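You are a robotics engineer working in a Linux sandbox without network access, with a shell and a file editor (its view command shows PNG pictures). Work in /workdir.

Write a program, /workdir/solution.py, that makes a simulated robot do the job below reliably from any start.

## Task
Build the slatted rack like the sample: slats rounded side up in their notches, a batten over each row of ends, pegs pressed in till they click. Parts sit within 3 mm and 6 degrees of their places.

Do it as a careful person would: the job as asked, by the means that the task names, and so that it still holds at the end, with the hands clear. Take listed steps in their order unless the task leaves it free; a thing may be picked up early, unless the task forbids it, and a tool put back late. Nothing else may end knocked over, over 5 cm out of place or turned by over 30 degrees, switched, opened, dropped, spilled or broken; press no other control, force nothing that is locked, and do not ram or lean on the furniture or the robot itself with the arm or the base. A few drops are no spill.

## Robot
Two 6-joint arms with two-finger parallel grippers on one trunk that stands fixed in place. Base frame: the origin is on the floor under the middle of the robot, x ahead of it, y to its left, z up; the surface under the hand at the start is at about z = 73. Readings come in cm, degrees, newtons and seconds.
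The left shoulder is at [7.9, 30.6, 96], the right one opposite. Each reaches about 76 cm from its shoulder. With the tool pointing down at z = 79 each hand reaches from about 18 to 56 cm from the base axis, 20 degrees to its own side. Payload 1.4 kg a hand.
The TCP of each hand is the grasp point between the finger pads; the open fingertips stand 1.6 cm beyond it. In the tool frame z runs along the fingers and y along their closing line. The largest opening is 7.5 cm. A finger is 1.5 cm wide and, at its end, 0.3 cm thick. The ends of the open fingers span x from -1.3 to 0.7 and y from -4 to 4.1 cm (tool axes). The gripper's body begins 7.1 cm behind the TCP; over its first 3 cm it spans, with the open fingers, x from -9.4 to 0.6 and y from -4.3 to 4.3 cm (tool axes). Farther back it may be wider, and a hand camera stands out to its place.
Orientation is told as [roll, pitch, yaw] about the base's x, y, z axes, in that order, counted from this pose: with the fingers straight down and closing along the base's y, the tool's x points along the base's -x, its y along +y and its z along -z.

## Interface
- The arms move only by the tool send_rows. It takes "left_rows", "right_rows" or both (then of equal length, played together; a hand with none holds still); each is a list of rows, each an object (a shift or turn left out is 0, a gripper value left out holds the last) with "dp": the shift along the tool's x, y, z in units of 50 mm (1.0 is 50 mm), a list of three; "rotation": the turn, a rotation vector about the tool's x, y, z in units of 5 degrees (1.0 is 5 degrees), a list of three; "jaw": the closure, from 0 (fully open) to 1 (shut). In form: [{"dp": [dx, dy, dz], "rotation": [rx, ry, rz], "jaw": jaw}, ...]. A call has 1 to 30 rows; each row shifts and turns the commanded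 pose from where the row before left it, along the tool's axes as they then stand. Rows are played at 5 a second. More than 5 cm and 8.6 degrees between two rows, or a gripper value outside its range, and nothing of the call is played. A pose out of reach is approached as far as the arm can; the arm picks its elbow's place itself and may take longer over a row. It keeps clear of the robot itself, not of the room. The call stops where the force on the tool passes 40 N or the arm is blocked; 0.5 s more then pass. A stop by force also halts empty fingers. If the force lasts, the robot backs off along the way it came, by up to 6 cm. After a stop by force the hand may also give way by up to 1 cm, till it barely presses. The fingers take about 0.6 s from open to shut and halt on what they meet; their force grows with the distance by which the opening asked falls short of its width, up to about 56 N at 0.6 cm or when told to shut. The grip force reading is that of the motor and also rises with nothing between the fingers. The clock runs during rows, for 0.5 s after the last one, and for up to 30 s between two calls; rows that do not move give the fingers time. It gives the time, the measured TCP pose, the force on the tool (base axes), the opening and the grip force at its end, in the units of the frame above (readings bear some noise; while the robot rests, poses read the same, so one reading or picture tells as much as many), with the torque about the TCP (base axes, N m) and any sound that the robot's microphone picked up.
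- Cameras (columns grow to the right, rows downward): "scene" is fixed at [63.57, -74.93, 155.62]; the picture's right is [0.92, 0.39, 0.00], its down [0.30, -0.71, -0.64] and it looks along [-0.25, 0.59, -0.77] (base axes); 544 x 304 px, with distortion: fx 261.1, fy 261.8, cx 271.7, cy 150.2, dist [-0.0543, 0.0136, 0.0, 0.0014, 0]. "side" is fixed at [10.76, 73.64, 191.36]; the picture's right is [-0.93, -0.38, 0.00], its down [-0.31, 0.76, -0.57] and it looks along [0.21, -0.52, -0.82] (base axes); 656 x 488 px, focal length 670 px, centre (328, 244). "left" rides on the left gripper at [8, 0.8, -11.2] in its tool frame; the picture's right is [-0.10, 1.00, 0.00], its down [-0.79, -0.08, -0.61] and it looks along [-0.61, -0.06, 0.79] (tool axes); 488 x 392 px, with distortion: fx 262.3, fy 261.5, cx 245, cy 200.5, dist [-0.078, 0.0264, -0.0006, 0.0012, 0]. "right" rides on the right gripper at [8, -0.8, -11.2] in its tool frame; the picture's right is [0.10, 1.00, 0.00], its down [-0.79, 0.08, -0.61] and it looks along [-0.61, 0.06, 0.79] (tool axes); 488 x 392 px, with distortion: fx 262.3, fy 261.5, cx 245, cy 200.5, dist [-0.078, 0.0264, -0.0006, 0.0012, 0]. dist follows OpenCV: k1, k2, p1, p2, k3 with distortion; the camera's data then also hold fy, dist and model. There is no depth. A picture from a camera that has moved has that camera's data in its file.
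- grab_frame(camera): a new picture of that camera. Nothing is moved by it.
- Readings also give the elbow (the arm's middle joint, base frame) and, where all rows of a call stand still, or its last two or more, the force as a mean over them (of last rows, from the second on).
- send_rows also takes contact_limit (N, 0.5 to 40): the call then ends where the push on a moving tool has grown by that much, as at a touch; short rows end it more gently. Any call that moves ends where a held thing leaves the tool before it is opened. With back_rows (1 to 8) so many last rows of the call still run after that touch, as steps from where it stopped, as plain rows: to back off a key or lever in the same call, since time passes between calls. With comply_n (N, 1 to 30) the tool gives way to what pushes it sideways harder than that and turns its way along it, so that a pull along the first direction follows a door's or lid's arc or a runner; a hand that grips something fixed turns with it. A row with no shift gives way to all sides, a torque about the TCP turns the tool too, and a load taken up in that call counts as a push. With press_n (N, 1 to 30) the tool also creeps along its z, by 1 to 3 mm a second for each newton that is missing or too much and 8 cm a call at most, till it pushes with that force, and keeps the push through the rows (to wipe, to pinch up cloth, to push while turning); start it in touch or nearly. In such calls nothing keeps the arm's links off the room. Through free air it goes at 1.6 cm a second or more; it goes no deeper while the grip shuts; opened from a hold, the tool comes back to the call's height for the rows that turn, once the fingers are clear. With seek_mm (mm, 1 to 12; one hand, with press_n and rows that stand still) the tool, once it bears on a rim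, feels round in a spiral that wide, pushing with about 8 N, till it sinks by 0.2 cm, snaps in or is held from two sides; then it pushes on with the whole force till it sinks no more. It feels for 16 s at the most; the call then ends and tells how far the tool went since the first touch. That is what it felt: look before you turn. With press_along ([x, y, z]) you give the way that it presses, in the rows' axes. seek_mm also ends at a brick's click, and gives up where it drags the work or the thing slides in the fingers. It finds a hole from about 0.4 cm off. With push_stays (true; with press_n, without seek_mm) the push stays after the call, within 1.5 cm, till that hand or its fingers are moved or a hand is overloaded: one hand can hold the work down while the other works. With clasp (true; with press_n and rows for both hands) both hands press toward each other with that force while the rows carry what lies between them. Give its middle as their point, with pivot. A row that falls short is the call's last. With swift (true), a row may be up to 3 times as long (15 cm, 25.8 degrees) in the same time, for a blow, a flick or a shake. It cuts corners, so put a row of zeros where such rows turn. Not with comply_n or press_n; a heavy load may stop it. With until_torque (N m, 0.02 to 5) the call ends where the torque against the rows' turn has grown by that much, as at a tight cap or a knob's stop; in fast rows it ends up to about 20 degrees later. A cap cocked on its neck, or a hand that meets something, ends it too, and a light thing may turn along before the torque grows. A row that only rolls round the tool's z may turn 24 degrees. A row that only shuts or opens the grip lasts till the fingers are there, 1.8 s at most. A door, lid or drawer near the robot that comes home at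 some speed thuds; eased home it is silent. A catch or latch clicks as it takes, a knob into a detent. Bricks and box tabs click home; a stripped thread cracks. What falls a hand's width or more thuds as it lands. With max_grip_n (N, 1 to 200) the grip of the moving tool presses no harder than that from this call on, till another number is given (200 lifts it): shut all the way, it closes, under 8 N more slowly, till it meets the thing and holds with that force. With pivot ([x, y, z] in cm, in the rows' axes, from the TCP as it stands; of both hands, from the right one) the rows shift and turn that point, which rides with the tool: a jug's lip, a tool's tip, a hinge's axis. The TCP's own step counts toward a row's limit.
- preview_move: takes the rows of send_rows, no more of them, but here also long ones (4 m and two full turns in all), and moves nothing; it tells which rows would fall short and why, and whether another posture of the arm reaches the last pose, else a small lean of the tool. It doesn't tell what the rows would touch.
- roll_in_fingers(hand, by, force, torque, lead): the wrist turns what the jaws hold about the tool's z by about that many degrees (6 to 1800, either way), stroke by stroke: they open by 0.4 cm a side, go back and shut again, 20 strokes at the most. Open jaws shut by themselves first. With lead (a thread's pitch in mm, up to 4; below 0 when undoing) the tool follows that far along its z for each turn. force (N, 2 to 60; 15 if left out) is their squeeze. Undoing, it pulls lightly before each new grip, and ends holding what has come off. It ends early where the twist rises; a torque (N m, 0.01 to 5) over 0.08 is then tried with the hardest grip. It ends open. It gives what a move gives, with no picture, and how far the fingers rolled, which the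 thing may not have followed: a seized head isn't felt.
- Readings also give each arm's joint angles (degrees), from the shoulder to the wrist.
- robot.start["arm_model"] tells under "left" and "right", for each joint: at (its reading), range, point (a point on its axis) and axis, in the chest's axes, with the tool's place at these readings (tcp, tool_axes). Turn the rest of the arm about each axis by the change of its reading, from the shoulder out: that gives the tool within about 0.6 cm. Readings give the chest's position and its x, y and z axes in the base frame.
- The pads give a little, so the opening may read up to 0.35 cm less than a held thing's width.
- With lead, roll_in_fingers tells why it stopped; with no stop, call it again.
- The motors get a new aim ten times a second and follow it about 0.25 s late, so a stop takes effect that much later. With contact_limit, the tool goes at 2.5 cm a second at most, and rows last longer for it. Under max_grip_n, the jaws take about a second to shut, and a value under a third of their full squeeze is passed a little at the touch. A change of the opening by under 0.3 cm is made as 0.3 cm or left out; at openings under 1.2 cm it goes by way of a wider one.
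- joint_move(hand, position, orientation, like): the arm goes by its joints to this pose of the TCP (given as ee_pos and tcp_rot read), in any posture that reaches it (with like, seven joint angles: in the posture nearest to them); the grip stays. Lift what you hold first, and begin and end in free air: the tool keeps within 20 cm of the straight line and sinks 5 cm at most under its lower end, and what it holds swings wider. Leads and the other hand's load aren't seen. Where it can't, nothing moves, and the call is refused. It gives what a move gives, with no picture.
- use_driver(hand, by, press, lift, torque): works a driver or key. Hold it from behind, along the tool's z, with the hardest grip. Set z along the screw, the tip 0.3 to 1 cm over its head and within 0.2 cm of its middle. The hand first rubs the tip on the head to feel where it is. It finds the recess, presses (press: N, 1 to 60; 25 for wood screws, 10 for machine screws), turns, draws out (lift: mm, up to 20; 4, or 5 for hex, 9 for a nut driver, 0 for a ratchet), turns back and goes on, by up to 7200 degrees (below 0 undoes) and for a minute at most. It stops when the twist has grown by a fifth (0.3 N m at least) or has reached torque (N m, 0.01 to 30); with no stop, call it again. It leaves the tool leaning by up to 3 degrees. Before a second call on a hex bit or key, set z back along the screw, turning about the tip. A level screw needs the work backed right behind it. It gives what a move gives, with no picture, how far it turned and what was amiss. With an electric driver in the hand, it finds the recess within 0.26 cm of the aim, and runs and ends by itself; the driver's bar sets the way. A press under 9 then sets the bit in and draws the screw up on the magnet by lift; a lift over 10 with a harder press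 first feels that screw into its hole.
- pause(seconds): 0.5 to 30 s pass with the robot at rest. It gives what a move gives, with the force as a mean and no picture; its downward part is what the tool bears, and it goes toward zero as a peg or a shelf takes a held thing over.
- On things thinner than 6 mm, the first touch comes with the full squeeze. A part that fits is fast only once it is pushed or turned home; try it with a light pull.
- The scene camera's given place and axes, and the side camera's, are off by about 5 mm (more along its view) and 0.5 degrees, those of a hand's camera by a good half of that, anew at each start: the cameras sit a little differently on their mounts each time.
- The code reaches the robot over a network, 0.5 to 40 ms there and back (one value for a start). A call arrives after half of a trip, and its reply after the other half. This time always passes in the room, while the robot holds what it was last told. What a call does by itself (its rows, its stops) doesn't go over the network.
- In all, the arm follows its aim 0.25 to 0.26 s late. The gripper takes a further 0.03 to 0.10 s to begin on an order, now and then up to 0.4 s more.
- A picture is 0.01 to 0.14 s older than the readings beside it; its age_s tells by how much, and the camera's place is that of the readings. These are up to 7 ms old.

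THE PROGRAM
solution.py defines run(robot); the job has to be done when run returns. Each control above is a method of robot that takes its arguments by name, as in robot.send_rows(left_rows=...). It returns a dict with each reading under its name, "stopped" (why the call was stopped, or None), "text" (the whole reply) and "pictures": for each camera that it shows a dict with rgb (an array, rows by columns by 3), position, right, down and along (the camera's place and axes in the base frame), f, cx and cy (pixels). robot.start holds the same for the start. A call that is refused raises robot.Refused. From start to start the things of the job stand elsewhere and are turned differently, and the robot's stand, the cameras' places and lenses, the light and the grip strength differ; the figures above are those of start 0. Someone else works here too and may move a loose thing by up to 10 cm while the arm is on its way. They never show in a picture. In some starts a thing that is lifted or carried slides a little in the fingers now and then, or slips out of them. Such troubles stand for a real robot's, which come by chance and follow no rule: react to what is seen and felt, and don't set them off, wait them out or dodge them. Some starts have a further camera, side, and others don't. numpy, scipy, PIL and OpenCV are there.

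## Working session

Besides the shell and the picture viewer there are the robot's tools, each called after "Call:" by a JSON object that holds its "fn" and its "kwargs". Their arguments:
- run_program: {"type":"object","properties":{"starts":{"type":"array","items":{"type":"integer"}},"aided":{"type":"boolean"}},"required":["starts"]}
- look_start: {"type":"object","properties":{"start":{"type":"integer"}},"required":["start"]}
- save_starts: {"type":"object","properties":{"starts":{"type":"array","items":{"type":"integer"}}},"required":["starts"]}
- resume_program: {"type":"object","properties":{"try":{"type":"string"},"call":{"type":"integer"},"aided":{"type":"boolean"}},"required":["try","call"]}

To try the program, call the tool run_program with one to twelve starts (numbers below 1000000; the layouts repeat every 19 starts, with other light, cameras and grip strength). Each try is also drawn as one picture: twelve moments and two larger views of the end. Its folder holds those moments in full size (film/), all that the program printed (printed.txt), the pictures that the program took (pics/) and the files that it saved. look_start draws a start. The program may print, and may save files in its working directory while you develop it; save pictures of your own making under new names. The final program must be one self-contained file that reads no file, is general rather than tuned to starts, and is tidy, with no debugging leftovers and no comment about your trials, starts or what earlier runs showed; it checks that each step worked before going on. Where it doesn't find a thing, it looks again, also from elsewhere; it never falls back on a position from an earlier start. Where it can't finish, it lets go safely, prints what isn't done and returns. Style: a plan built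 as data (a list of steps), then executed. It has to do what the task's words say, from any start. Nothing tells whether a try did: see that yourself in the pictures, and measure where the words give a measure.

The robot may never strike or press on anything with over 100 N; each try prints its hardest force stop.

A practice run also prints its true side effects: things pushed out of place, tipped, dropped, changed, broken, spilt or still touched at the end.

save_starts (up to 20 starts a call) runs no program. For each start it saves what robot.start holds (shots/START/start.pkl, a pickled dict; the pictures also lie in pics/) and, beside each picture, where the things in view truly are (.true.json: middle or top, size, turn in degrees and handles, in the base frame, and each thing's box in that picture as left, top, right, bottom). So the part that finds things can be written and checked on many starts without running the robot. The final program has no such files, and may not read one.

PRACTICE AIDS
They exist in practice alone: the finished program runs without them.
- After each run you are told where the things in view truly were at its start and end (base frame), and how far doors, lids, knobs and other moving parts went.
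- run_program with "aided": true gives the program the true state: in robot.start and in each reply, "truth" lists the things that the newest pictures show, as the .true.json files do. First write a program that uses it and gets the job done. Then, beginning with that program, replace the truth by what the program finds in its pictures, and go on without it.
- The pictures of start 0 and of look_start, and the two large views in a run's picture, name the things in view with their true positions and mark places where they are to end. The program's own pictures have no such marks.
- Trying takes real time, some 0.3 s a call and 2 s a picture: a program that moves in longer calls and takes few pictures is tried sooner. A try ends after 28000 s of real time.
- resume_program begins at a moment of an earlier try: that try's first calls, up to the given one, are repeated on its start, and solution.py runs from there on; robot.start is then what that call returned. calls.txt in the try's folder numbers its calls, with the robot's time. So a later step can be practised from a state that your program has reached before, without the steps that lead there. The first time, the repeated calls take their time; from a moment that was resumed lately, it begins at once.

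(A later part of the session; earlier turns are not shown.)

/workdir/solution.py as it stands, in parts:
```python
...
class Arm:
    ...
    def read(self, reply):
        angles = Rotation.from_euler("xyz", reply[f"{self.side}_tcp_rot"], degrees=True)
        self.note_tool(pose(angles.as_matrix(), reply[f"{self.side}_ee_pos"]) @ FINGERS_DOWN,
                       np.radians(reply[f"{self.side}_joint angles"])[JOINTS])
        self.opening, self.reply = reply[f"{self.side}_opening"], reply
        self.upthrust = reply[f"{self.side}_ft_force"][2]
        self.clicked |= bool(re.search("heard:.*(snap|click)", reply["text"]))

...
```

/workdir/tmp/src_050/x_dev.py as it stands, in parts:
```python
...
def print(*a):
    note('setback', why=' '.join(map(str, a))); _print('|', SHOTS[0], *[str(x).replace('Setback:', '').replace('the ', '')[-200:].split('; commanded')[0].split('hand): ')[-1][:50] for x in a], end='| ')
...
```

Call:
{"fn": "run_program", "kwargs": {"starts": [110,111,112,113,114,115,116,117,118,119,120,121]}}

```text
start 110: the program ran to its end; ended at 1531 s after 881 calls; force stops 0; side effects: none; picture: runs/052_start110/film.png
truly, at the start (base frame, cm): notched rack frame middle [56.8, -5.4, 74.5], turned -93.0 degrees; wide green slat middle [48.1, 22.3, 73.6], turned -95.0 degrees; narrow pale slat middle [55.4, 39.6, 73.6], turned -119.0 degrees; narrow pale slat middle [49.8, 30.7, 73.6], turned -91.0 degrees; narrow pale slat middle [63.5, 26.5, 73.6], turned -90.0 degrees; wide green slat middle [60.2, -38.3, 73.6], turned -103.0 degrees; narrow pale slat middle [57.7, 17.9, 73.6], turned -92.0 degrees; narrow pale slat middle [57.6, -28.2, 73.6], turned -93.0 degrees; narrow pale slat middle [56.5, -32.0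, 73.6], turned -89.0 degrees; wide green slat middle [56.8, -46.9, 73.6], turned 98.0 degrees; dark batten middle [35.2, -0.3, 73.5], turned -92.0 degrees; dark batten middle [42.1, -8.8, 73.5], turned -87.0 degrees; wooden peg middle [42.6, -48.0, 73.9], turned -35.0 degrees; wooden peg middle [35.0, -48.5, 73.9], turned -91.0 degrees; wooden peg middle [46.0, -40.0, 73.7], turned 117.0 degrees; wooden peg middle [43.2, -32.0, 73.7], turned -31.0 degrees
truly, at the end (base frame, cm): notched rack frame middle [55.0, -5.5, 74.5], turned -101.0 degrees; wide green slat middle [57.5, 7.6, 75.4], turned -101.0 degrees; narrow pale slat middle [56.9, 4.3, 75.4], turned -101.0 degrees; narrow pale slat middle [56.3, 1.0, 75.4], turned -101.0 degrees; narrow pale slat middle [55.6, -2.3, 75.4], turned -101.0 degrees; wide green slat middle [55.0, -5.5, 75.4], turned -101.0 degrees; narrow pale slat middle [54.4, -8.8, 75.4], turned -101.0 degrees; narrow pale slat middle [53.8, -12.1, 75.4], turned -101.0 degrees; narrow pale slat middle [53.1, -15.4, 75.4], turned -101.0 degrees; wide green slat middle [52.5, -18.7, 75.4], turned 79.0 degrees; dark batten middle [46.6, -3.9, 76.6], turned -101.0 degrees; dark batten middle [63.4, -7.1, 76.6], turned -101.0 degrees; wooden peg middle [60.4, -23.1, 76.4], turned -129.0 degrees; wooden peg middle [43.5, -19.9, 76.4], turned 113.0 degrees; wooden peg middle [49.6, 12.1, 76.4], turned -162.0 degrees; wooden peg middle [66.5, 8.9, 76.3], turned 169.0 degrees
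Setback: stopped in row 1 (right hand): the arm was blocked (hand on something outside); the commanded pose is now the measured one
The rack is built.

start 111: the program ran to its end; ended at 1530 s after 900 calls; force stops 0; side effects: none; picture: runs/052_start111/film.png
truly, at the start (base frame, cm): notched rack frame middle [49.0, -4.9, 74.5], turned -92.0 degrees; wide green slat middle [60.6, 23.5, 73.6], turned -94.0 degrees; narrow pale slat middle [47.0, 41.1, 73.6], turned -43.0 degrees; narrow pale slat middle [51.3, 31.2, 73.6], turned -92.0 degrees; narrow pale slat middle [40.4, 23.3, 73.6], turned -88.0 degrees; wide green slat middle [48.3, -40.2, 73.6], turned -96.0 degrees; narrow pale slat middle [44.1, 16.3, 73.6], turned -94.0 degrees; narrow pale slat middle [48.6, -26.1, 73.6], turned -92.0 degrees; narrow pale slat middle [51.7, -31.1, 73.6], turned -81.0 degrees; wide green slat middle [45.1, -45.9, 73.6], turned 89.0 degrees; dark batten middle [26.3, 10.4, 73.5], turned -87.0 degrees; dark batten middle [33.6, -5.5, 73.5], turned -84.0 degrees; wooden peg middle [23.8, -14.5, 73.9], turned 60.0 degrees; wooden peg middle [38.0, -32.2, 73.7], turned 91.0 degrees; white tamper middle [27.5, 56.0, 76.7], turned -90.0 degrees; white tamper middle [35.7, 56.0, 76.7], turned -90.0 degrees
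truly, at the end (base frame, cm): notched rack frame middle [47.5, -4.0, 74.5], turned -88.0 degrees; wide green slat middle [47.1, 9.4, 75.4], turned -88.0 degrees; narrow pale slat middle [47.2, 6.1, 75.4], turned -88.0 degrees; narrow pale slat middle [47.3, 2.7, 75.4], turned -88.0 degrees; narrow pale slat middle [47.4, -0.7, 75.4], turned -88.0 degrees; wide green slat middle [47.5, -4.0, 75.4], turned -89.0 degrees; narrow pale slat middle [47.5, -7.3, 75.4], turned -89.0 degrees; narrow pale slat middle [47.6, -10.6, 75.4], turned -89.0 degrees; narrow pale slat middle [47.7, -14.0, 75.4], turned -89.0 degrees; wide green slat middle [47.8, -17.4, 75.4], turned 92.0 degrees; dark batten middle [39.0, -4.1, 76.6], turned -88.0 degrees; dark batten middle [56.1, -3.8, 76.6], turned -88.0 degrees; wooden peg middle [38.5, 12.1, 76.4], turned 127.0 degrees; wooden peg middle [55.6, 12.6, 76.3], turned -114.0 degrees; wooden peg middle [56.5, -20.0, 76.4], turned -89.0 degrees; wooden peg middle [39.3, -20.5, 76.4], turned -119.0 degrees
Setback: the right arm is held back
Setback: the peg does not go into the batten's hole
The rack is built.

start 112: the program ran to its end; ended at 1202 s after 757 calls; force stops 0; side effects: none; picture: runs/052_start112/film.png
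truly, at the start (base frame, cm): notched rack frame middle [46.0, 8.5, 74.5], turned -92.0 degrees; wide green slat middle [36.1, 37.4, 73.6], turned -99.0 degrees; narrow pale slat middle [46.5, 53.3, 73.6], turned 83.0 degrees; narrow pale slat middle [35.4, 46.7, 73.6], turned 92.0 degrees; narrow pale slat middle [46.0, 42.6, 73.6], turned -91.0 degrees; wide green slat middle [44.5, -22.7, 73.6], turned -82.0 degrees; narrow pale slat middle [41.2, 30.6, 73.6], turned 97.0 degrees; narrow pale slat middle [46.4, -12.8, 73.6], turned -92.0 degrees; narrow pale slat middle [44.7, -17.0, 73.6], turned -90.0 degrees; wide green slat middle [42.1, -30.9, 73.6], turned 78.0 degrees; dark batten middle [26.5, 14.6, 73.5], turned -91.0 degrees; dark batten middle [31.1, 6.4, 73.5], turned -90.0 degrees; wooden peg middle [22.9, -32.6, 73.9], turned 135.0 degrees; wooden peg middle [23.3, -26.8, 73.9], turned 40.0 degrees; wooden peg middle [24.0, -21.7, 73.7], turned 70.0 degrees; wooden peg middle [21.2, -2.5, 73.7], turned -40.0 degrees
truly, at the end (base frame, cm): notched rack frame middle [44.7, 9.4, 74.5], turned -89.0 degrees; wide green slat middle [44.4, 22.8, 75.4], turned -89.0 degrees; narrow pale slat middle [44.5, 19.5, 75.4], turned 91.0 degrees; narrow pale slat middle [44.6, 16.1, 75.4], turned 91.0 degrees; narrow pale slat middle [44.6, 12.7, 75.4], turned -89.0 degrees; wide green slat middle [44.8, 9.4, 75.4], turned -89.0 degrees; narrow pale slat middle [44.8, 6.0, 75.4], turned 91.0 degrees; narrow pale slat middle [44.9, 2.7, 75.4], turned -89.0 degrees; narrow pale slat middle [44.9, -0.7, 75.4], turned -89.0 degrees; wide green slat middle [45.0, -4.0, 75.4], turned 91.0 degrees; dark batten middle [36.2, 9.3, 76.6], turned -89.0 degrees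; dark batten middle [53.3, 9.5, 76.6], turned -89.0 degrees; wooden peg middle [36.5, -7.1, 76.3], turned -117.0 degrees; wooden peg middle [53.7, -6.7, 76.4], turned -64.0 degrees; wooden peg middle [35.8, 25.5, 76.3], turned 106.0 degrees; wooden peg middle [53.0, 25.9, 76.4], turned 95.0 degrees
The rack is built.

start 113: the program ran to its end; ended at 1432 s after 829 calls; force stops 0; side effects: none; picture: runs/052_start113/film.png
truly, at the start (base frame, cm): notched rack frame middle [52.2, 0.8, 74.5], turned -95.0 degrees; wide green slat middle [51.5, 27.5, 73.6], turned -89.0 degrees; narrow pale slat middle [33.3, 28.8, 73.6], turned 37.0 degrees; narrow pale slat middle [56.7, 39.5, 73.6], turned -88.0 degrees; narrow pale slat middle [51.0, 32.9, 73.6], turned -95.0 degrees; wide green slat middle [38.3, -34.3, 73.6], turned -2.0 degrees; narrow pale slat middle [55.1, 23.4, 73.6], turned 88.0 degrees; narrow pale slat middle [62.4, -31.5, 73.6], turned 75.0 degrees; narrow pale slat middle [55.5, -20.0, 73.6], turned 89.0 degrees; wide green slat middle [54.8, -44.5, 73.6], turned 71.0 degrees; dark batten middle [31.6, 1.8, 73.5], turned -90.0 degrees; dark batten middle [36.8, -2.3, 73.5], turned -92.0 degrees; wooden peg middle [26.1, -27.4, 73.9], turned -151.0 degrees; wooden peg middle [44.3, -31.4, 73.9], turned 176.0 degrees; wooden peg middle [31.1, -46.5, 73.7], turned -154.0 degrees; wooden peg middle [25.1, -6.0, 73.5], turned -179.0 degrees
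truly, at the end (base frame, cm): notched rack frame middle [50.3, 1.0, 74.5], turned -101.0 degrees; wide green slat middle [50.3, 1.0, 75.4], turned -101.0 degrees; narrow pale slat middle [50.9, 4.3, 75.4], turned 79.0 degrees; narrow pale slat middle [52.1, 10.9, 75.4], turned -101.0 degrees; narrow pale slat middle [51.5, 7.6, 75.4], turned -101.0 degrees; wide green slat middle [52.7, 14.1, 75.4], turned -100.0 degrees; narrow pale slat middle [49.7, -2.3, 75.4], turned 79.0 degrees; narrow pale slat middle [48.4, -8.9, 75.4], turned 79.0 degrees; narrow pale slat middle [49.1, -5.6, 75.4], turned 80.0 degrees; wide green slat middle [47.8, -12.2, 75.4], turned 79.0 degrees; dark batten middle [41.9, 2.6, 76.6], turned -101.0 degrees; dark batten middle [58.7, -0.5, 76.6], turned -101.0 degrees; wooden peg middle [61.7, 15.5, 76.4], turned 84.0 degrees; wooden peg middle [55.7, -16.6, 76.3], turned -42.0 degrees; wooden peg middle [38.8, -13.5, 76.3], turned -145.0 degrees; wooden peg middle [44.8, 18.6, 76.5], turned 124.0 degrees
The rack is built.

start 114: the program ran to its end; ended at 1878 s after 1100 calls; force stops 0; side effects: none; picture: runs/052_start114/film.png
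truly, at the start (base frame, cm): notched rack frame middle [50.8, -6.6, 74.5], turned -88.0 degrees; wide green slat middle [51.6, 21.9, 73.6], turned -88.0 degrees; narrow pale slat middle [45.5, 35.6, 73.6], turned -96.0 degrees; narrow pale slat middle [33.8, 22.1, 73.6], turned -41.0 degrees; narrow pale slat middle [54.7, 30.7, 73.6], turned -87.0 degrees; wide green slat middle [60.2, -40.8, 73.6], turned 99.0 degrees; narrow pale slat middle [52.8, 15.2, 73.6], turned -84.0 degrees; narrow pale slat middle [47.3, -27.0, 73.6], turned -89.0 degrees; narrow pale slat middle [57.1, -31.0, 73.6], turned -92.0 degrees; wide green slat middle [46.0, -50.6, 73.6], turned 100.0 degrees; dark batten middle [31.0, -5.0, 73.5], turned -90.0 degrees; dark batten middle [35.4, -5.4, 73.5], turned -89.0 degrees; wooden peg middle [44.2, -43.2, 73.9], turned -57.0 degrees; wooden peg middle [26.2, -9.4, 73.9], turned 102.0 degrees; wooden peg middle [25.9, -20.8, 73.7], turned 167.0 degrees; wooden peg middle [41.1, -35.1, 73.7], turned 52.0 degrees
truly, at the end (base frame, cm): notched rack frame middle [49.3, -6.6, 74.5], turned -92.0 degrees; wide green slat middle [49.8, 6.7, 75.4], turned -92.0 degrees; narrow pale slat middle [49.7, 3.4, 75.4], turned -92.0 degrees; narrow pale slat middle [49.5, -3.3, 75.4], turned -92.0 degrees; narrow pale slat middle [49.6, 0.1, 75.4], turned -92.0 degrees; wide green slat middle [49.4, -6.6, 75.4], turned 88.0 degrees; narrow pale slat middle [49.2, -10.0, 75.4], turned -92.0 degrees; narrow pale slat middle [49.1, -13.3, 75.4], turned -92.0 degrees; narrow pale slat middle [49.0, -16.6, 75.4], turned -92.0 degrees; wide green slat middle [48.9, -20.0, 75.4], turned 88.0 degrees; dark batten middle [40.8, -6.3, 76.6], turned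 -92.0 degrees; dark batten middle [57.9, -7.0, 76.6], turned -92.0 degrees; wooden peg middle [57.4, -23.2, 76.3], turned -77.0 degrees; wooden peg middle [40.2, -22.6, 76.3], turned -124.0 degrees; wooden peg middle [41.3, 10.0, 76.4], turned 119.0 degrees; wooden peg middle [58.5, 9.4, 76.3], turned 86.0 degrees
Setback: the pale slat is not where it was
Setback: the peg lies badly in the fingers
Setback: the peg lies badly in the fingers
Setback: the peg does not go into the batten's hole
The rack is built.

start 115: the program ran to its end; ended at 1509 s after 912 calls; force stops 0; side effects: none; picture: runs/052_start115/film.png
truly, at the start (base frame, cm): notched rack frame middle [58.3, 1.2, 74.5], turned -96.0 degrees; wide green slat middle [61.5, 27.9, 73.6], turned -89.0 degrees; narrow pale slat middle [56.1, 41.3, 73.6], turned -95.0 degrees; narrow pale slat middle [57.0, 37.0, 73.6], turned -86.0 degrees; narrow pale slat middle [58.3, 32.3, 73.6], turned -90.0 degrees; wide green slat middle [57.4, -31.2, 73.6], turned -92.0 degrees; narrow pale slat middle [59.1, 22.6, 73.6], turned -92.0 degrees; narrow pale slat middle [55.8, -20.5, 73.6], turned -95.0 degrees; narrow pale slat middle [59.3, -44.2, 73.6], turned 89.0 degrees; wide green slat middle [56.7, -38.2, 73.6], turned -83.0 degrees; dark batten middle [35.0, 10.0, 73.5], turned -89.0 degrees; dark batten middle [42.0, 1.2, 73.5], turned -94.0 degrees; wooden peg middle [31.5, -30.7, 73.9], turned -76.0 degrees; wooden peg middle [43.6, -37.2, 73.9], turned 29.0 degrees; wooden peg middle [44.0, -43.4, 73.7], turned -90.0 degrees; wooden peg middle [62.7, -26.7, 73.7], turned -161.0 degrees
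truly, at the end (base frame, cm): notched rack frame middle [57.4, 1.1, 74.5], turned -92.0 degrees; wide green slat middle [58.0, 14.5, 75.4], turned -92.0 degrees; narrow pale slat middle [57.7, 7.8, 75.4], turned -92.0 degrees; narrow pale slat middle [57.6, 4.4, 75.4], turned -92.0 degrees; narrow pale slat middle [57.9, 11.2, 75.4], turned -92.0 degrees; wide green slat middle [57.5, 1.1, 75.4], turned -92.0 degrees; narrow pale slat middle [57.4, -2.2, 75.4], turned -92.0 degrees; narrow pale slat middle [57.2, -5.6, 75.4], turned -92.0 degrees; narrow pale slat middle [57.1, -9.0, 75.4], turned 88.0 degrees; wide green slat middle [56.9, -12.3, 75.4], turned -92.0 degrees; dark batten middle [48.9, 1.4, 76.6], turned -92.0 degrees; dark batten middle [66.0, 0.8, 76.6], turned -92.0 degrees; wooden peg middle [48.2, -14.8, 76.3], turned -108.0 degrees; wooden peg middle [66.7, 17.1, 76.4], turned 103.0 degrees; wooden peg middle [65.4, -15.5, 76.4], turned -92.0 degrees; wooden peg middle [49.5, 17.7, 76.4], turned 158.0 degrees
Setback: stopped in row 9 (left hand): the held thing left the tool; the commanded pose is now the measured one
Setback: the hand has no room at the peg
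Setback: the peg lies badly in the fingers
The rack is built.

start 116: the program ran to its end; ended at 1581 s after 965 calls; force stops 0; side effects: none; picture: runs/052_start116/film.png
truly, at the start (base frame, cm): notched rack frame middle [51.5, 0.0, 74.5], turned -90.0 degrees; wide green slat middle [50.9, 26.4, 73.6], turned -90.0 degrees; narrow pale slat middle [56.3, 41.0, 73.6], turned -95.0 degrees; narrow pale slat middle [52.3, 36.2, 73.6], turned -89.0 degrees; narrow pale slat middle [54.2, 31.2, 73.6], turned -83.0 degrees; wide green slat middle [52.5, -31.7, 73.6], turned -89.0 degrees; narrow pale slat middle [51.8, 21.0, 73.6], turned -97.0 degrees; narrow pale slat middle [63.1, -20.5, 73.6], turned -92.0 degrees; narrow pale slat middle [53.7, -27.7, 73.6], turned -92.0 degrees; wide green slat middle [55.7, -35.6, 73.6], turned -90.0 degrees; dark batten middle [27.9, -17.3, 73.5], turned 93.0 degrees; dark batten middle [37.1, 14.2, 73.5], turned -94.0 degrees; wooden peg middle [40.0, -44.7, 73.9], turned 180.0 degrees; wooden peg middle [64.6, -41.4, 73.9], turned -62.0 degrees; wooden peg middle [34.6, -17.4, 73.7], turned -83.0 degrees; wooden peg middle [40.5, -36.7, 73.7], turned -31.0 degrees
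truly, at the end (base frame, cm): notched rack frame middle [49.8, -0.1, 74.5], turned -83.0 degrees; wide green slat middle [48.0, 13.2, 75.4], turned -83.0 degrees; narrow pale slat middle [48.5, 9.9, 75.4], turned -83.0 degrees; narrow pale slat middle [49.0, 6.5, 75.4], turned -83.0 degrees; narrow pale slat middle [49.4, 3.3, 75.4], turned -83.0 degrees; wide green slat middle [49.8, -0.1, 75.4], turned -83.0 degrees; narrow pale slat middle [50.3, -3.3, 75.4], turned -83.0 degrees; narrow pale slat middle [50.7, -6.7, 75.4], turned -83.0 degrees; narrow pale slat middle [51.1, -10.0, 75.4], turned -83.0 degrees; wide green slat middle [51.6, -13.3, 75.4], turned -83.0 degrees; dark batten middle [58.3, 1.1, 76.6], turned 98.0 degrees; dark batten middle [41.4, -1.2, 76.6], turned -83.0 degrees; wooden peg middle [60.4, -15.1, 76.4], turned -86.0 degrees; wooden peg middle [56.2, 17.2, 76.4], turned 23.0 degrees; wooden peg middle [43.4, -17.3, 76.4], turned -124.0 degrees; wooden peg middle [39.2, 15.0, 76.4], turned 107.0 degrees
Setback: the green slat is not where it was
Setback: stopped in row 6 (right hand): the held thing left the tool; the commanded pose is now the measured one
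Setback: the peg is not where it was
Setback: the left arm does not reach
The rack is built.

start 117: the program ran to its end; ended at 1149 s after 689 calls; force stops 0; side effects: none; picture: runs/052_start117/film.png
truly, at the start (base frame, cm): notched rack frame middle [52.7, -4.2, 74.5], turned 90.0 degrees; wide green slat middle [48.4, 21.9, 73.6], turned -92.0 degrees; narrow pale slat middle [43.8, 37.1, 73.6], turned -78.0 degrees; narrow pale slat middle [39.4, 31.8, 73.6], turned -88.0 degrees; narrow pale slat middle [57.3, 27.5, 73.6], turned -90.0 degrees; wide green slat middle [46.8, -37.7, 73.6], turned -94.0 degrees; narrow pale slat middle [54.6, 17.1, 73.6], turned -89.0 degrees; narrow pale slat middle [53.3, -27.9, 73.6], turned -85.0 degrees; narrow pale slat middle [57.1, -32.6, 73.6], turned -86.0 degrees; wide green slat middle [49.4, -43.9, 73.6], turned -94.0 degrees; dark batten middle [31.2, -1.6, 73.5], turned -87.0 degrees; dark batten middle [38.4, -7.4, 73.5], turned -89.0 degrees; wooden peg middle [29.4, -32.4, 73.9], turned 22.0 degrees; wooden peg middle [59.2, -51.7, 73.9], turned -168.0 degrees; wooden peg middle [27.0, -46.1, 73.7], turned 70.0 degrees; wooden peg middle [38.9, -28.4, 73.7], turned 154.0 degrees
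truly, at the end (base frame, cm): notched rack frame middle [51.4, -4.4, 74.5], turned 84.0 degrees; wide green slat middle [52.9, 8.8, 75.4], turned -96.0 degrees; narrow pale slat middle [52.5, 5.5, 75.4], turned -96.0 degrees; narrow pale slat middle [52.2, 2.2, 75.4], turned -96.0 degrees; narrow pale slat middle [51.8, -1.1, 75.4], turned -96.0 degrees; wide green slat middle [51.4, -4.4, 75.4], turned -96.0 degrees; narrow pale slat middle [51.1, -7.8, 75.4], turned -96.0 degrees; narrow pale slat middle [50.7, -11.1, 75.4], turned -96.0 degrees; narrow pale slat middle [50.3, -14.5, 75.4], turned -96.0 degrees; wide green slat middle [49.9, -17.7, 75.4], turned -97.0 degrees; dark batten middle [42.9, -3.5, 76.6], turned -96.0 degrees; dark batten middle [59.9, -5.3, 76.6], turned -96.0 degrees; wooden peg middle [61.8, 10.8, 76.4], turned 98.0 degrees; wooden peg middle [58.1, -21.6, 76.3], turned -52.0 degrees; wooden peg middle [41.0, -19.7, 76.4], turned -127.0 degrees; wooden peg middle [44.7, 12.7, 76.5], turned 172.0 degrees
The rack is built.

start 118: the program ran to its end; ended at 1758 s after 1059 calls; force stops 0; side effects: none; picture: runs/052_start118/film.png
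truly, at the start (base frame, cm): notched rack frame middle [56.8, -9.3, 74.5], turned -91.0 degrees; wide green slat middle [47.4, 17.1, 73.6], turned 82.0 degrees; narrow pale slat middle [45.6, 31.5, 73.6], turned -83.0 degrees; narrow pale slat middle [52.8, 27.2, 73.6], turned -89.0 degrees; narrow pale slat middle [52.3, 23.7, 73.6], turned -90.0 degrees; wide green slat middle [69.0, -46.5, 73.6], turned -86.0 degrees; narrow pale slat middle [52.1, 11.8, 73.6], turned -96.0 degrees; narrow pale slat middle [54.2, -29.3, 73.6], turned -91.0 degrees; narrow pale slat middle [62.7, -40.1, 73.6], turned -97.0 degrees; wide green slat middle [40.8, -55.5, 73.6], turned 104.0 degrees; dark batten middle [32.9, -6.5, 73.5], turned -90.0 degrees; dark batten middle [38.6, -7.3, 73.5], turned -90.0 degrees; wooden peg middle [61.3, -55.3, 73.9], turned -93.0 degrees; wooden peg middle [34.6, -32.7, 73.9], turned -43.0 degrees; wooden peg middle [49.3, -47.6, 73.7], turned 130.0 degrees; wooden peg middle [56.0, -49.5, 73.7], turned -36.0 degrees
truly, at the end (base frame, cm): notched rack frame middle [55.5, -9.4, 74.5], turned -95.0 degrees; wide green slat middle [56.6, 4.0, 75.4], turned 85.0 degrees; narrow pale slat middle [56.4, 0.6, 75.4], turned -95.0 degrees; narrow pale slat middle [56.1, -2.7, 75.4], turned -95.0 degrees; narrow pale slat middle [55.8, -6.0, 75.4], turned -95.0 degrees; wide green slat middle [55.6, -9.4, 75.4], turned -95.0 degrees; narrow pale slat middle [55.3, -12.7, 75.4], turned -95.0 degrees; narrow pale slat middle [55.0, -16.0, 75.4], turned -95.0 degrees; narrow pale slat middle [54.7, -19.4, 75.4], turned -95.0 degrees; wide green slat middle [54.4, -22.7, 75.4], turned 85.0 degrees; dark batten middle [47.0, -8.7, 76.6], turned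 -95.0 degrees; dark batten middle [64.1, -10.0, 76.6], turned -95.0 degrees; wooden peg middle [62.8, -26.3, 76.4], turned -117.0 degrees; wooden peg middle [48.3, 7.6, 76.4], turned 160.0 degrees; wooden peg middle [65.4, 6.2, 76.4], turned 100.0 degrees; wooden peg middle [45.6, -24.9, 76.4], turned -79.0 degrees
Setback: the pale slat is not where it was
Setback: the right arm does not reach
Setback: the peg lies badly in the fingers
Setback: the standing peg is not where it was
Setback: a peg stood on its head
Setback: the peg lies badly in the fingers
The rack is built.

start 119: the program ran to its end; ended at 1544 s after 885 calls; force stops 0; side effects: none; picture: runs/052_start119/film.png
truly, at the start (base frame, cm): notched rack frame middle [55.1, -1.4, 74.5], turned -88.0 degrees; wide green slat middle [58.2, 26.8, 73.6], turned -92.0 degrees; narrow pale slat middle [56.4, 43.0, 73.6], turned -108.0 degrees; narrow pale slat middle [68.0, 33.8, 73.6], turned -92.0 degrees; narrow pale slat middle [40.1, 35.2, 73.6], turned 166.0 degrees; wide green slat middle [55.8, -41.5, 73.6], turned 88.0 degrees; narrow pale slat middle [59.8, 22.5, 73.6], turned -85.0 degrees; narrow pale slat middle [55.0, -22.2, 73.6], turned -93.0 degrees; narrow pale slat middle [56.0, -26.3, 73.6], turned -94.0 degrees; wide green slat middle [53.7, -32.7, 73.6], turned -81.0 degrees; dark batten middle [34.7, 4.1, 73.5], turned -95.0 degrees; dark batten middle [41.8, 0.0, 73.5], turned -90.0 degrees; wooden peg middle [35.5, -28.6, 73.9], turned -95.0 degrees; wooden peg middle [40.3, -46.5, 73.9], turned -105.0 degrees; wooden peg middle [43.3, -39.0, 73.7], turned 65.0 degrees; wooden peg middle [35.2, -17.4, 73.7], turned 121.0 degrees
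truly, at the end (base frame, cm): notched rack frame middle [53.4, -1.7, 74.5], turned -96.0 degrees; wide green slat middle [54.7, 11.6, 75.4], turned -96.0 degrees; narrow pale slat middle [54.4, 8.3, 75.4], turned -96.0 degrees; narrow pale slat middle [53.8, 1.6, 75.4], turned -96.0 degrees; narrow pale slat middle [54.1, 5.0, 75.4], turned 84.0 degrees; wide green slat middle [52.1, -15.0, 75.4], turned 84.0 degrees; narrow pale slat middle [53.1, -5.0, 75.4], turned -96.0 degrees; narrow pale slat middle [52.8, -8.4, 75.4], turned -96.0 degrees; narrow pale slat middle [52.5, -11.7, 75.4], turned -96.0 degrees; wide green slat middle [53.4, -1.7, 75.4], turned -96.0 degrees; dark batten middle [44.9, -0.9, 76.6], turned -96.0 degrees; dark batten middle [62.0, -2.5, 76.6], turned -96.0 degrees; wooden peg middle [63.6, 13.7, 76.4], turned 86.0 degrees; wooden peg middle [43.3, -17.1, 76.4], turned -95.0 degrees; wooden peg middle [60.4, -18.8, 76.3], turned -152.0 degrees; wooden peg middle [46.5, 15.4, 76.4], turned 129.0 degrees
Setback: the pale slat is not where it was
Setback: the right arm does not reach
Setback: the right arm is held back
The rack is built.

start 120: the program ran to its end; ended at 1302 s after 788 calls; force stops 0; side effects: none; picture: runs/052_start120/film.png
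truly, at the start (base frame, cm): notched rack frame middle [56.5, -5.0, 74.5], turned -90.0 degrees; wide green slat middle [48.7, 22.1, 73.6], turned 85.0 degrees; narrow pale slat middle [42.7, 38.0, 73.6], turned -94.0 degrees; narrow pale slat middle [56.5, 32.6, 73.6], turned -86.0 degrees; narrow pale slat middle [42.3, 28.2, 73.6], turned -87.0 degrees; wide green slat middle [56.0, -36.1, 73.6], turned -92.0 degrees; narrow pale slat middle [56.9, 17.0, 73.6], turned 87.0 degrees; narrow pale slat middle [67.3, -27.2, 73.6], turned 89.0 degrees; narrow pale slat middle [59.0, -32.2, 73.6], turned -88.0 degrees; wide green slat middle [65.3, -46.2, 73.6], turned -61.0 degrees; dark batten middle [33.0, -7.7, 73.5], turned -85.0 degrees; dark batten middle [41.2, -8.6, 73.5], turned -82.0 degrees; wooden peg middle [45.3, -42.6, 73.9], turned 149.0 degrees; wooden peg middle [51.0, -27.6, 73.9], turned -133.0 degrees; wooden peg middle [52.8, -46.9, 73.7], turned -104.0 degrees; wooden peg middle [32.3, -40.1, 73.7], turned -29.0 degrees
truly, at the end (base frame, cm): notched rack frame middle [54.7, -4.8, 74.5], turned -93.0 degrees; wide green slat middle [55.4, 8.5, 75.4], turned 87.0 degrees; narrow pale slat middle [55.2, 5.2, 75.4], turned -93.0 degrees; narrow pale slat middle [55.0, 1.8, 75.4], turned -93.0 degrees; narrow pale slat middle [54.9, -1.5, 75.4], turned -93.0 degrees; wide green slat middle [54.7, -4.9, 75.4], turned -93.0 degrees; narrow pale slat middle [54.6, -8.2, 75.4], turned 87.0 degrees; narrow pale slat middle [54.4, -11.5, 75.4], turned 87.0 degrees; narrow pale slat middle [54.2, -14.9, 75.4], turned -93.0 degrees; wide green slat middle [54.1, -18.2, 75.4], turned -93.0 degrees; dark batten middle [46.2, -4.4, 76.6], turned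 -93.0 degrees; dark batten middle [63.2, -5.2, 76.6], turned -93.0 degrees; wooden peg middle [62.5, -21.5, 76.3], turned -63.0 degrees; wooden peg middle [64.0, 11.0, 76.4], turned 131.0 degrees; wooden peg middle [45.3, -20.7, 76.5], turned -122.0 degrees; wooden peg middle [46.9, 11.8, 76.5], turned 99.0 degrees
The rack is built.

start 121: the program ran to its end; ended at 1520 s after 874 calls; force stops 1, the hardest at 40 N; side effects: none; picture: runs/052_start121/film.png
truly, at the start (base frame, cm): notched rack frame middle [51.5, 2.7, 74.5], turned -88.0 degrees; wide green slat middle [48.6, 33.1, 73.6], turned -87.0 degrees; narrow pale slat middle [72.6, 38.1, 73.6], turned 41.0 degrees; narrow pale slat middle [42.7, 45.4, 73.6], turned -101.0 degrees; narrow pale slat middle [54.9, 38.9, 73.6], turned -94.0 degrees; wide green slat middle [54.6, -25.9, 73.6], turned -92.0 degrees; narrow pale slat middle [40.9, 28.9, 73.6], turned 88.0 degrees; narrow pale slat middle [51.5, -17.5, 73.6], turned -90.0 degrees; narrow pale slat middle [54.4, -21.5, 73.6], turned -90.0 degrees; wide green slat middle [64.5, -33.6, 73.6], turned -92.0 degrees; dark batten middle [30.1, 1.8, 73.5], turned -94.0 degrees; dark batten middle [36.3, 4.9, 73.5], turned -87.0 degrees; wooden peg middle [48.5, -33.6, 73.9], turned 174.0 degrees; wooden peg middle [62.4, -39.4, 73.9], turned 86.0 degrees; wooden peg middle [29.7, -39.6, 73.7], turned 25.0 degrees; wooden peg middle [27.7, -30.9, 73.7], turned -105.0 degrees
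truly, at the end (base frame, cm): notched rack frame middle [49.6, 2.2, 74.5], turned -87.0 degrees; wide green slat middle [48.9, 15.6, 75.4], turned -87.0 degrees; narrow pale slat middle [49.1, 12.2, 75.4], turned 93.0 degrees; narrow pale slat middle [49.3, 8.9, 75.4], turned -87.0 degrees; narrow pale slat middle [49.4, 5.6, 75.4], turned -87.0 degrees; wide green slat middle [49.6, 2.2, 75.4], turned -87.0 degrees; narrow pale slat middle [49.8, -1.1, 75.4], turned 93.0 degrees; narrow pale slat middle [49.9, -4.5, 75.4], turned -87.0 degrees; narrow pale slat middle [50.0, -7.8, 75.4], turned -87.0 degrees; wide green slat middle [50.2, -11.2, 75.4], turned -88.0 degrees; dark batten middle [58.1, 2.6, 76.6], turned -87.0 degrees; dark batten middle [41.1, 1.7, 76.6], turned -87.0 degrees; wooden peg middle [57.4, 18.9, 76.4], turned 121.0 degrees; wooden peg middle [58.9, -13.7, 76.3], turned -103.0 degrees; wooden peg middle [41.7, -14.5, 76.5], turned -81.0 degrees; wooden peg middle [40.3, 18.1, 76.3], turned 106.0 degrees
Setback: the left arm does not reach
Setback: a peg stood on its head
Setback: stopped in row 3 (right hand): the force on the tool passed its limit at 40 N (the readings are from after the stop); the commanded pose is now the measured one
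The rack is built.
```

```bash
cd /workdir; ls -la solution.py; wc -l solution.py; python -c "import ast;ast.parse(open('solution.py').read());print('ok')"; ls -d runs/052*; ls runs/052_start110 runs/052_start110/film | head -60
```

```text
-rw-r--r-- 1 agent agent 114618 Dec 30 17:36 solution.py
2451 solution.py
ok
runs/052_start110
runs/052_start111
runs/052_start112
runs/052_start113
runs/052_start114
runs/052_start115
runs/052_start116
runs/052_start117
runs/052_start118
runs/052_start119
runs/052_start120
runs/052_start121
runs/052_start110:
calls.txt
film
film.png
pics
printed.txt
solution.py

runs/052_start110/film:
00_0s.png
01_44s.png
02_100s.png
03_170s.png
04_249s.png
05_344s.png
06_533s.png
07_733s.png
08_903s.png
09_1061s.png
10_1309s.png
11_1531s.png
```

View /workdir/runs/052_start115/film.png

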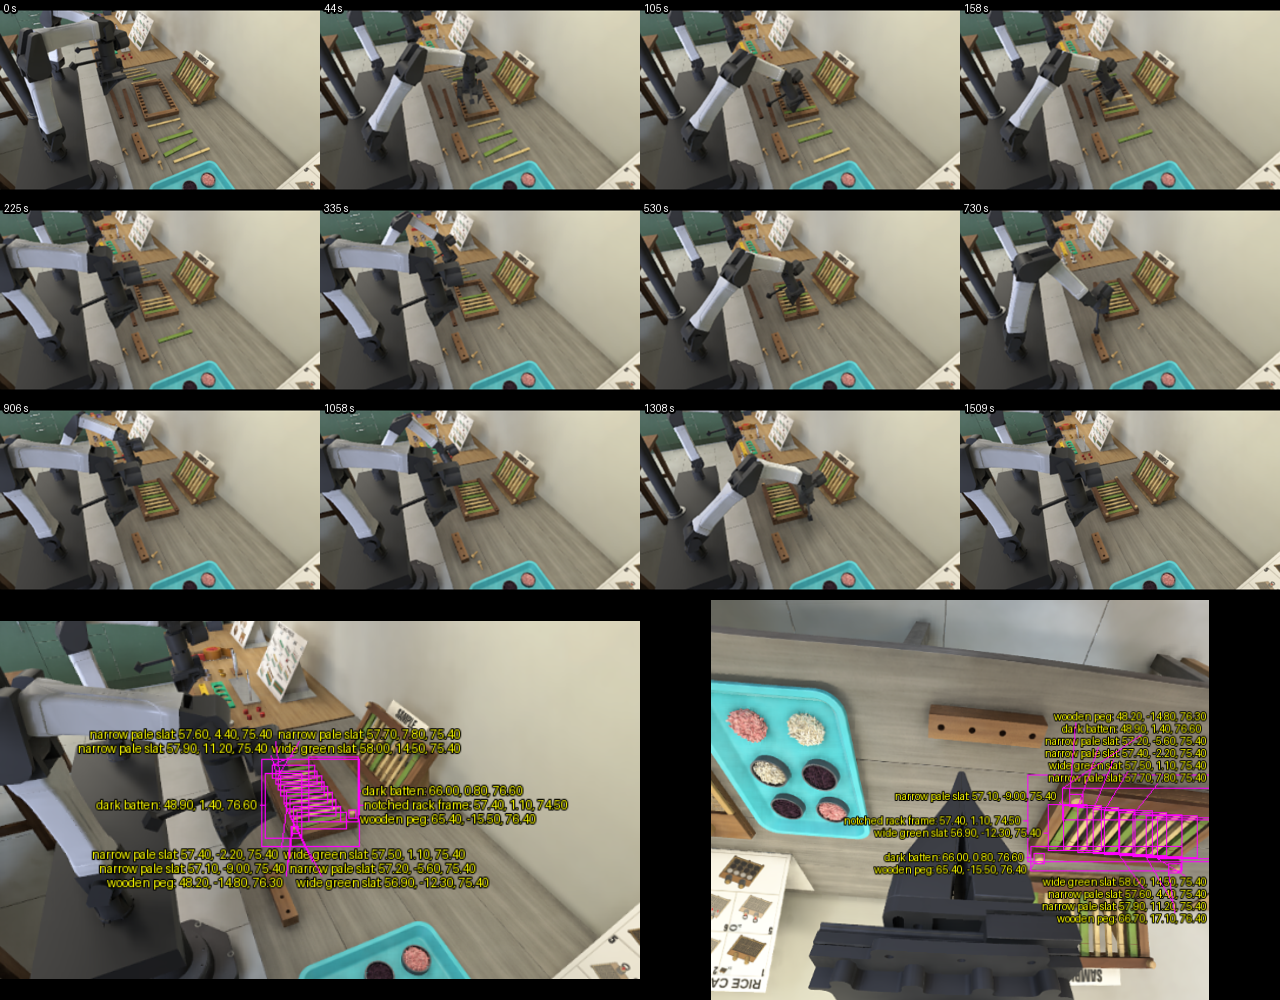

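```bash
cd /workdir; for d in runs/052_start1*; do cmp -s solution.py $d/solution.py && s=same || s=DIFFERENT; echo "== $d $s"; cat $d/printed.txt | cut -c1-400; done; grep -nE "open\(|truth|pickle|imwrite|np\.save|\.load\(" solution.py | head
```

```text
== runs/052_start110 same
Setback: stopped in row 1 (right hand): the arm was blocked (hand on something outside); the commanded pose is now the measured one
The rack is built.
== runs/052_start111 same
Setback: the right arm is held back
Setback: the peg does not go into the batten's hole
The rack is built.
== runs/052_start112 same
The rack is built.
== runs/052_start113 same
The rack is built.
== runs/052_start114 same
Setback: the pale slat is not where it was
Setback: the peg lies badly in the fingers
Setback: the peg lies badly in the fingers
Setback: the peg does not go into the batten's hole
The rack is built.
== runs/052_start115 same
Setback: stopped in row 9 (left hand): the held thing left the tool; the commanded pose is now the measured one
Setback: the hand has no room at the peg
Setback: the peg lies badly in the fingers
The rack is built.
== runs/052_start116 same
Setback: the green slat is not where it was
Setback: stopped in row 6 (right hand): the held thing left the tool; the commanded pose is now the measured one
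Setback: the peg is not where it was
Setback: the left arm does not reach
The rack is built.
== runs/052_start117 same
The rack is built.
== runs/052_start118 same
Setback: the pale slat is not where it was
Setback: the right arm does not reach
Setback: the peg lies badly in the fingers
Setback: the standing peg is not where it was
Setback: a peg stood on its head
Setback: the peg lies badly in the fingers
The rack is built.
== runs/052_start119 same
Setback: the pale slat is not where it was
Setback: the right arm does not reach
Setback: the right arm is held back
The rack is built.
== runs/052_start120 same
The rack is built.
== runs/052_start121 same
Setback: the left arm does not reach
Setback: a peg stood on its head
Setback: stopped in row 3 (right hand): the force on the tool passed its limit at 40 N (the readings are from after the stop); the commanded pose is now the measured one
The rack is built.
1554:    if not shuts_on(arm, grip.load(thing, arm.tool), *widths, gently=grip.skew):
1557:    arm.load = grip.load(thing, arm.tool)
1773:        tool = laying(bench, grip.load(thing), spot)
1807:        loads = (grip.load(Thing(kind, turn("y", rest))) for rest in rests)
```

View /workdir/runs/052_start121/film.png

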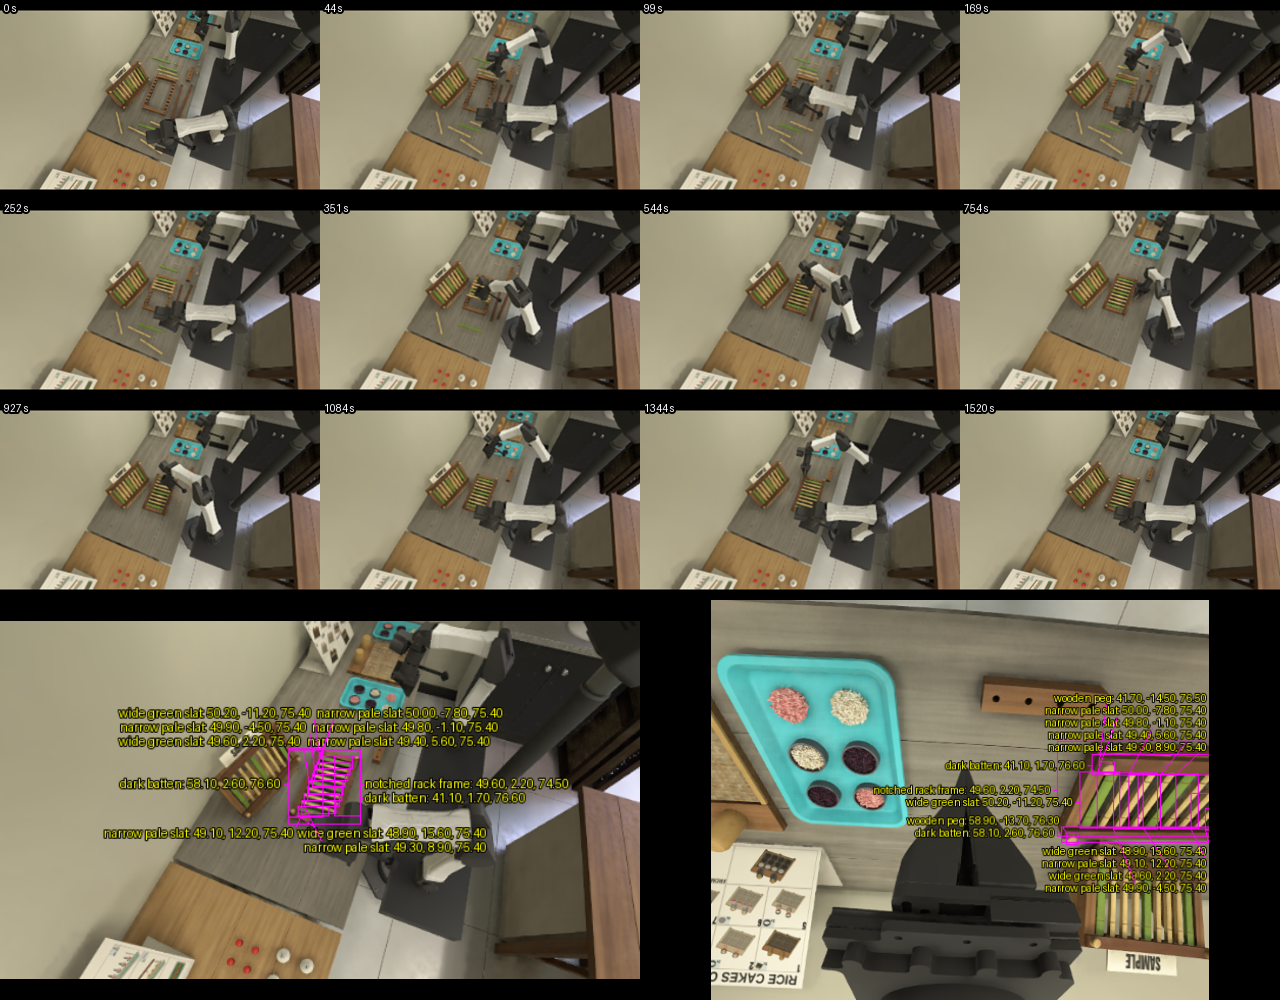

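View /workdir/runs/052_start116/film.png

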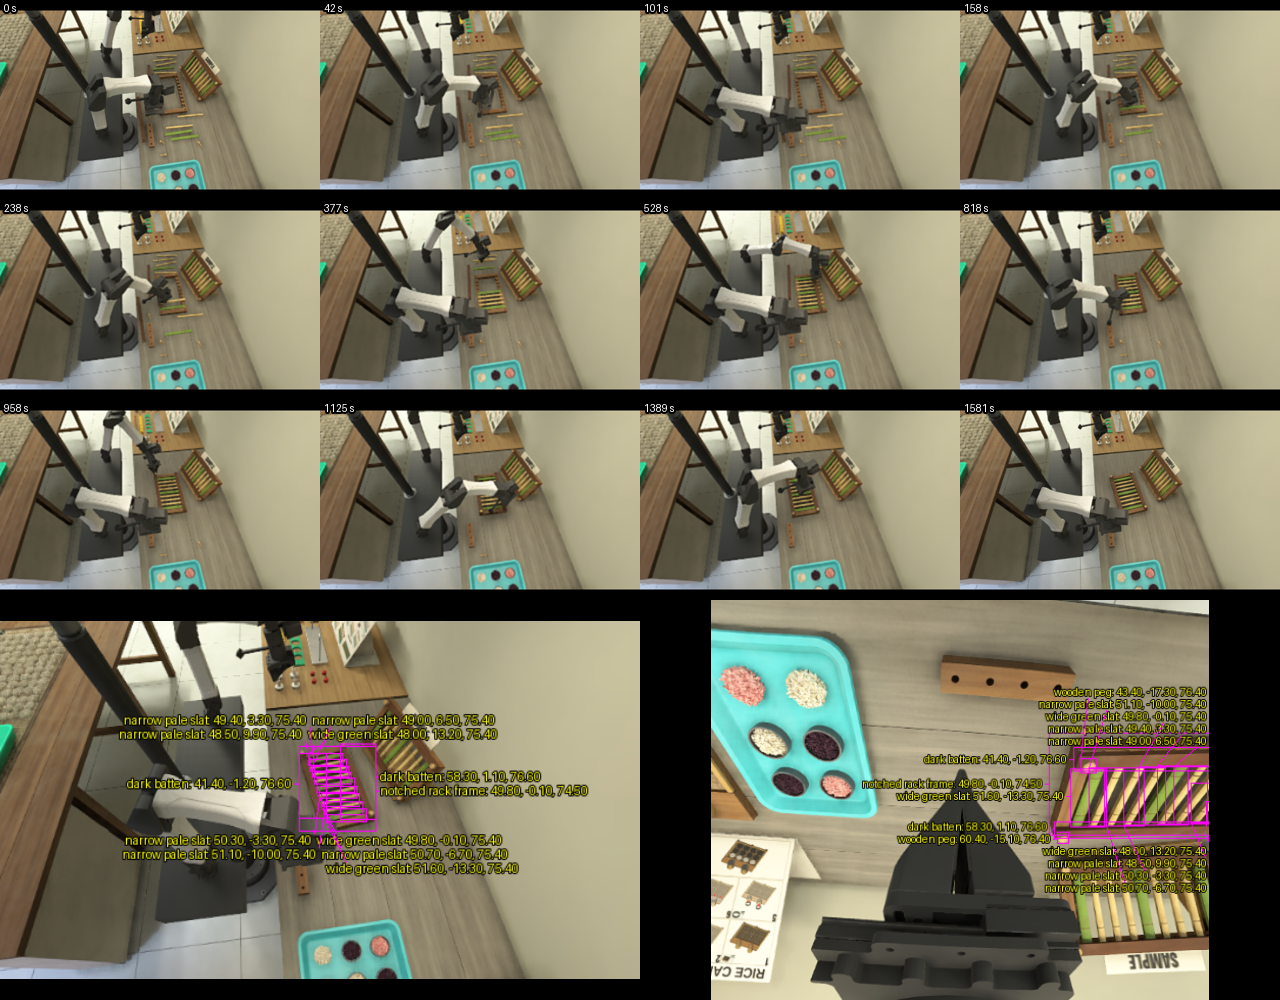

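```bash
cd /workdir; python - <<'E'
from PIL import Image, ImageDraw
starts=[110,111,112,113,114,117,118,119,120]
for k in range(3):
    out=Image.new('RGB',(1280,1200))
    for i,s in enumerate(starts[3*k:3*k+3]):
        im=Image.open(f'runs/052_start{s}/film.png').convert('RGB').crop((0,600,1280,1000))
        ImageDraw.Draw(im).text((5,3),f'start {s}',fill=(255,255,255))
        out.paste(im,(0,400*i))
    out.save(f'tmp/ends052_{k}.png')
E
```

```text
(no output)
```

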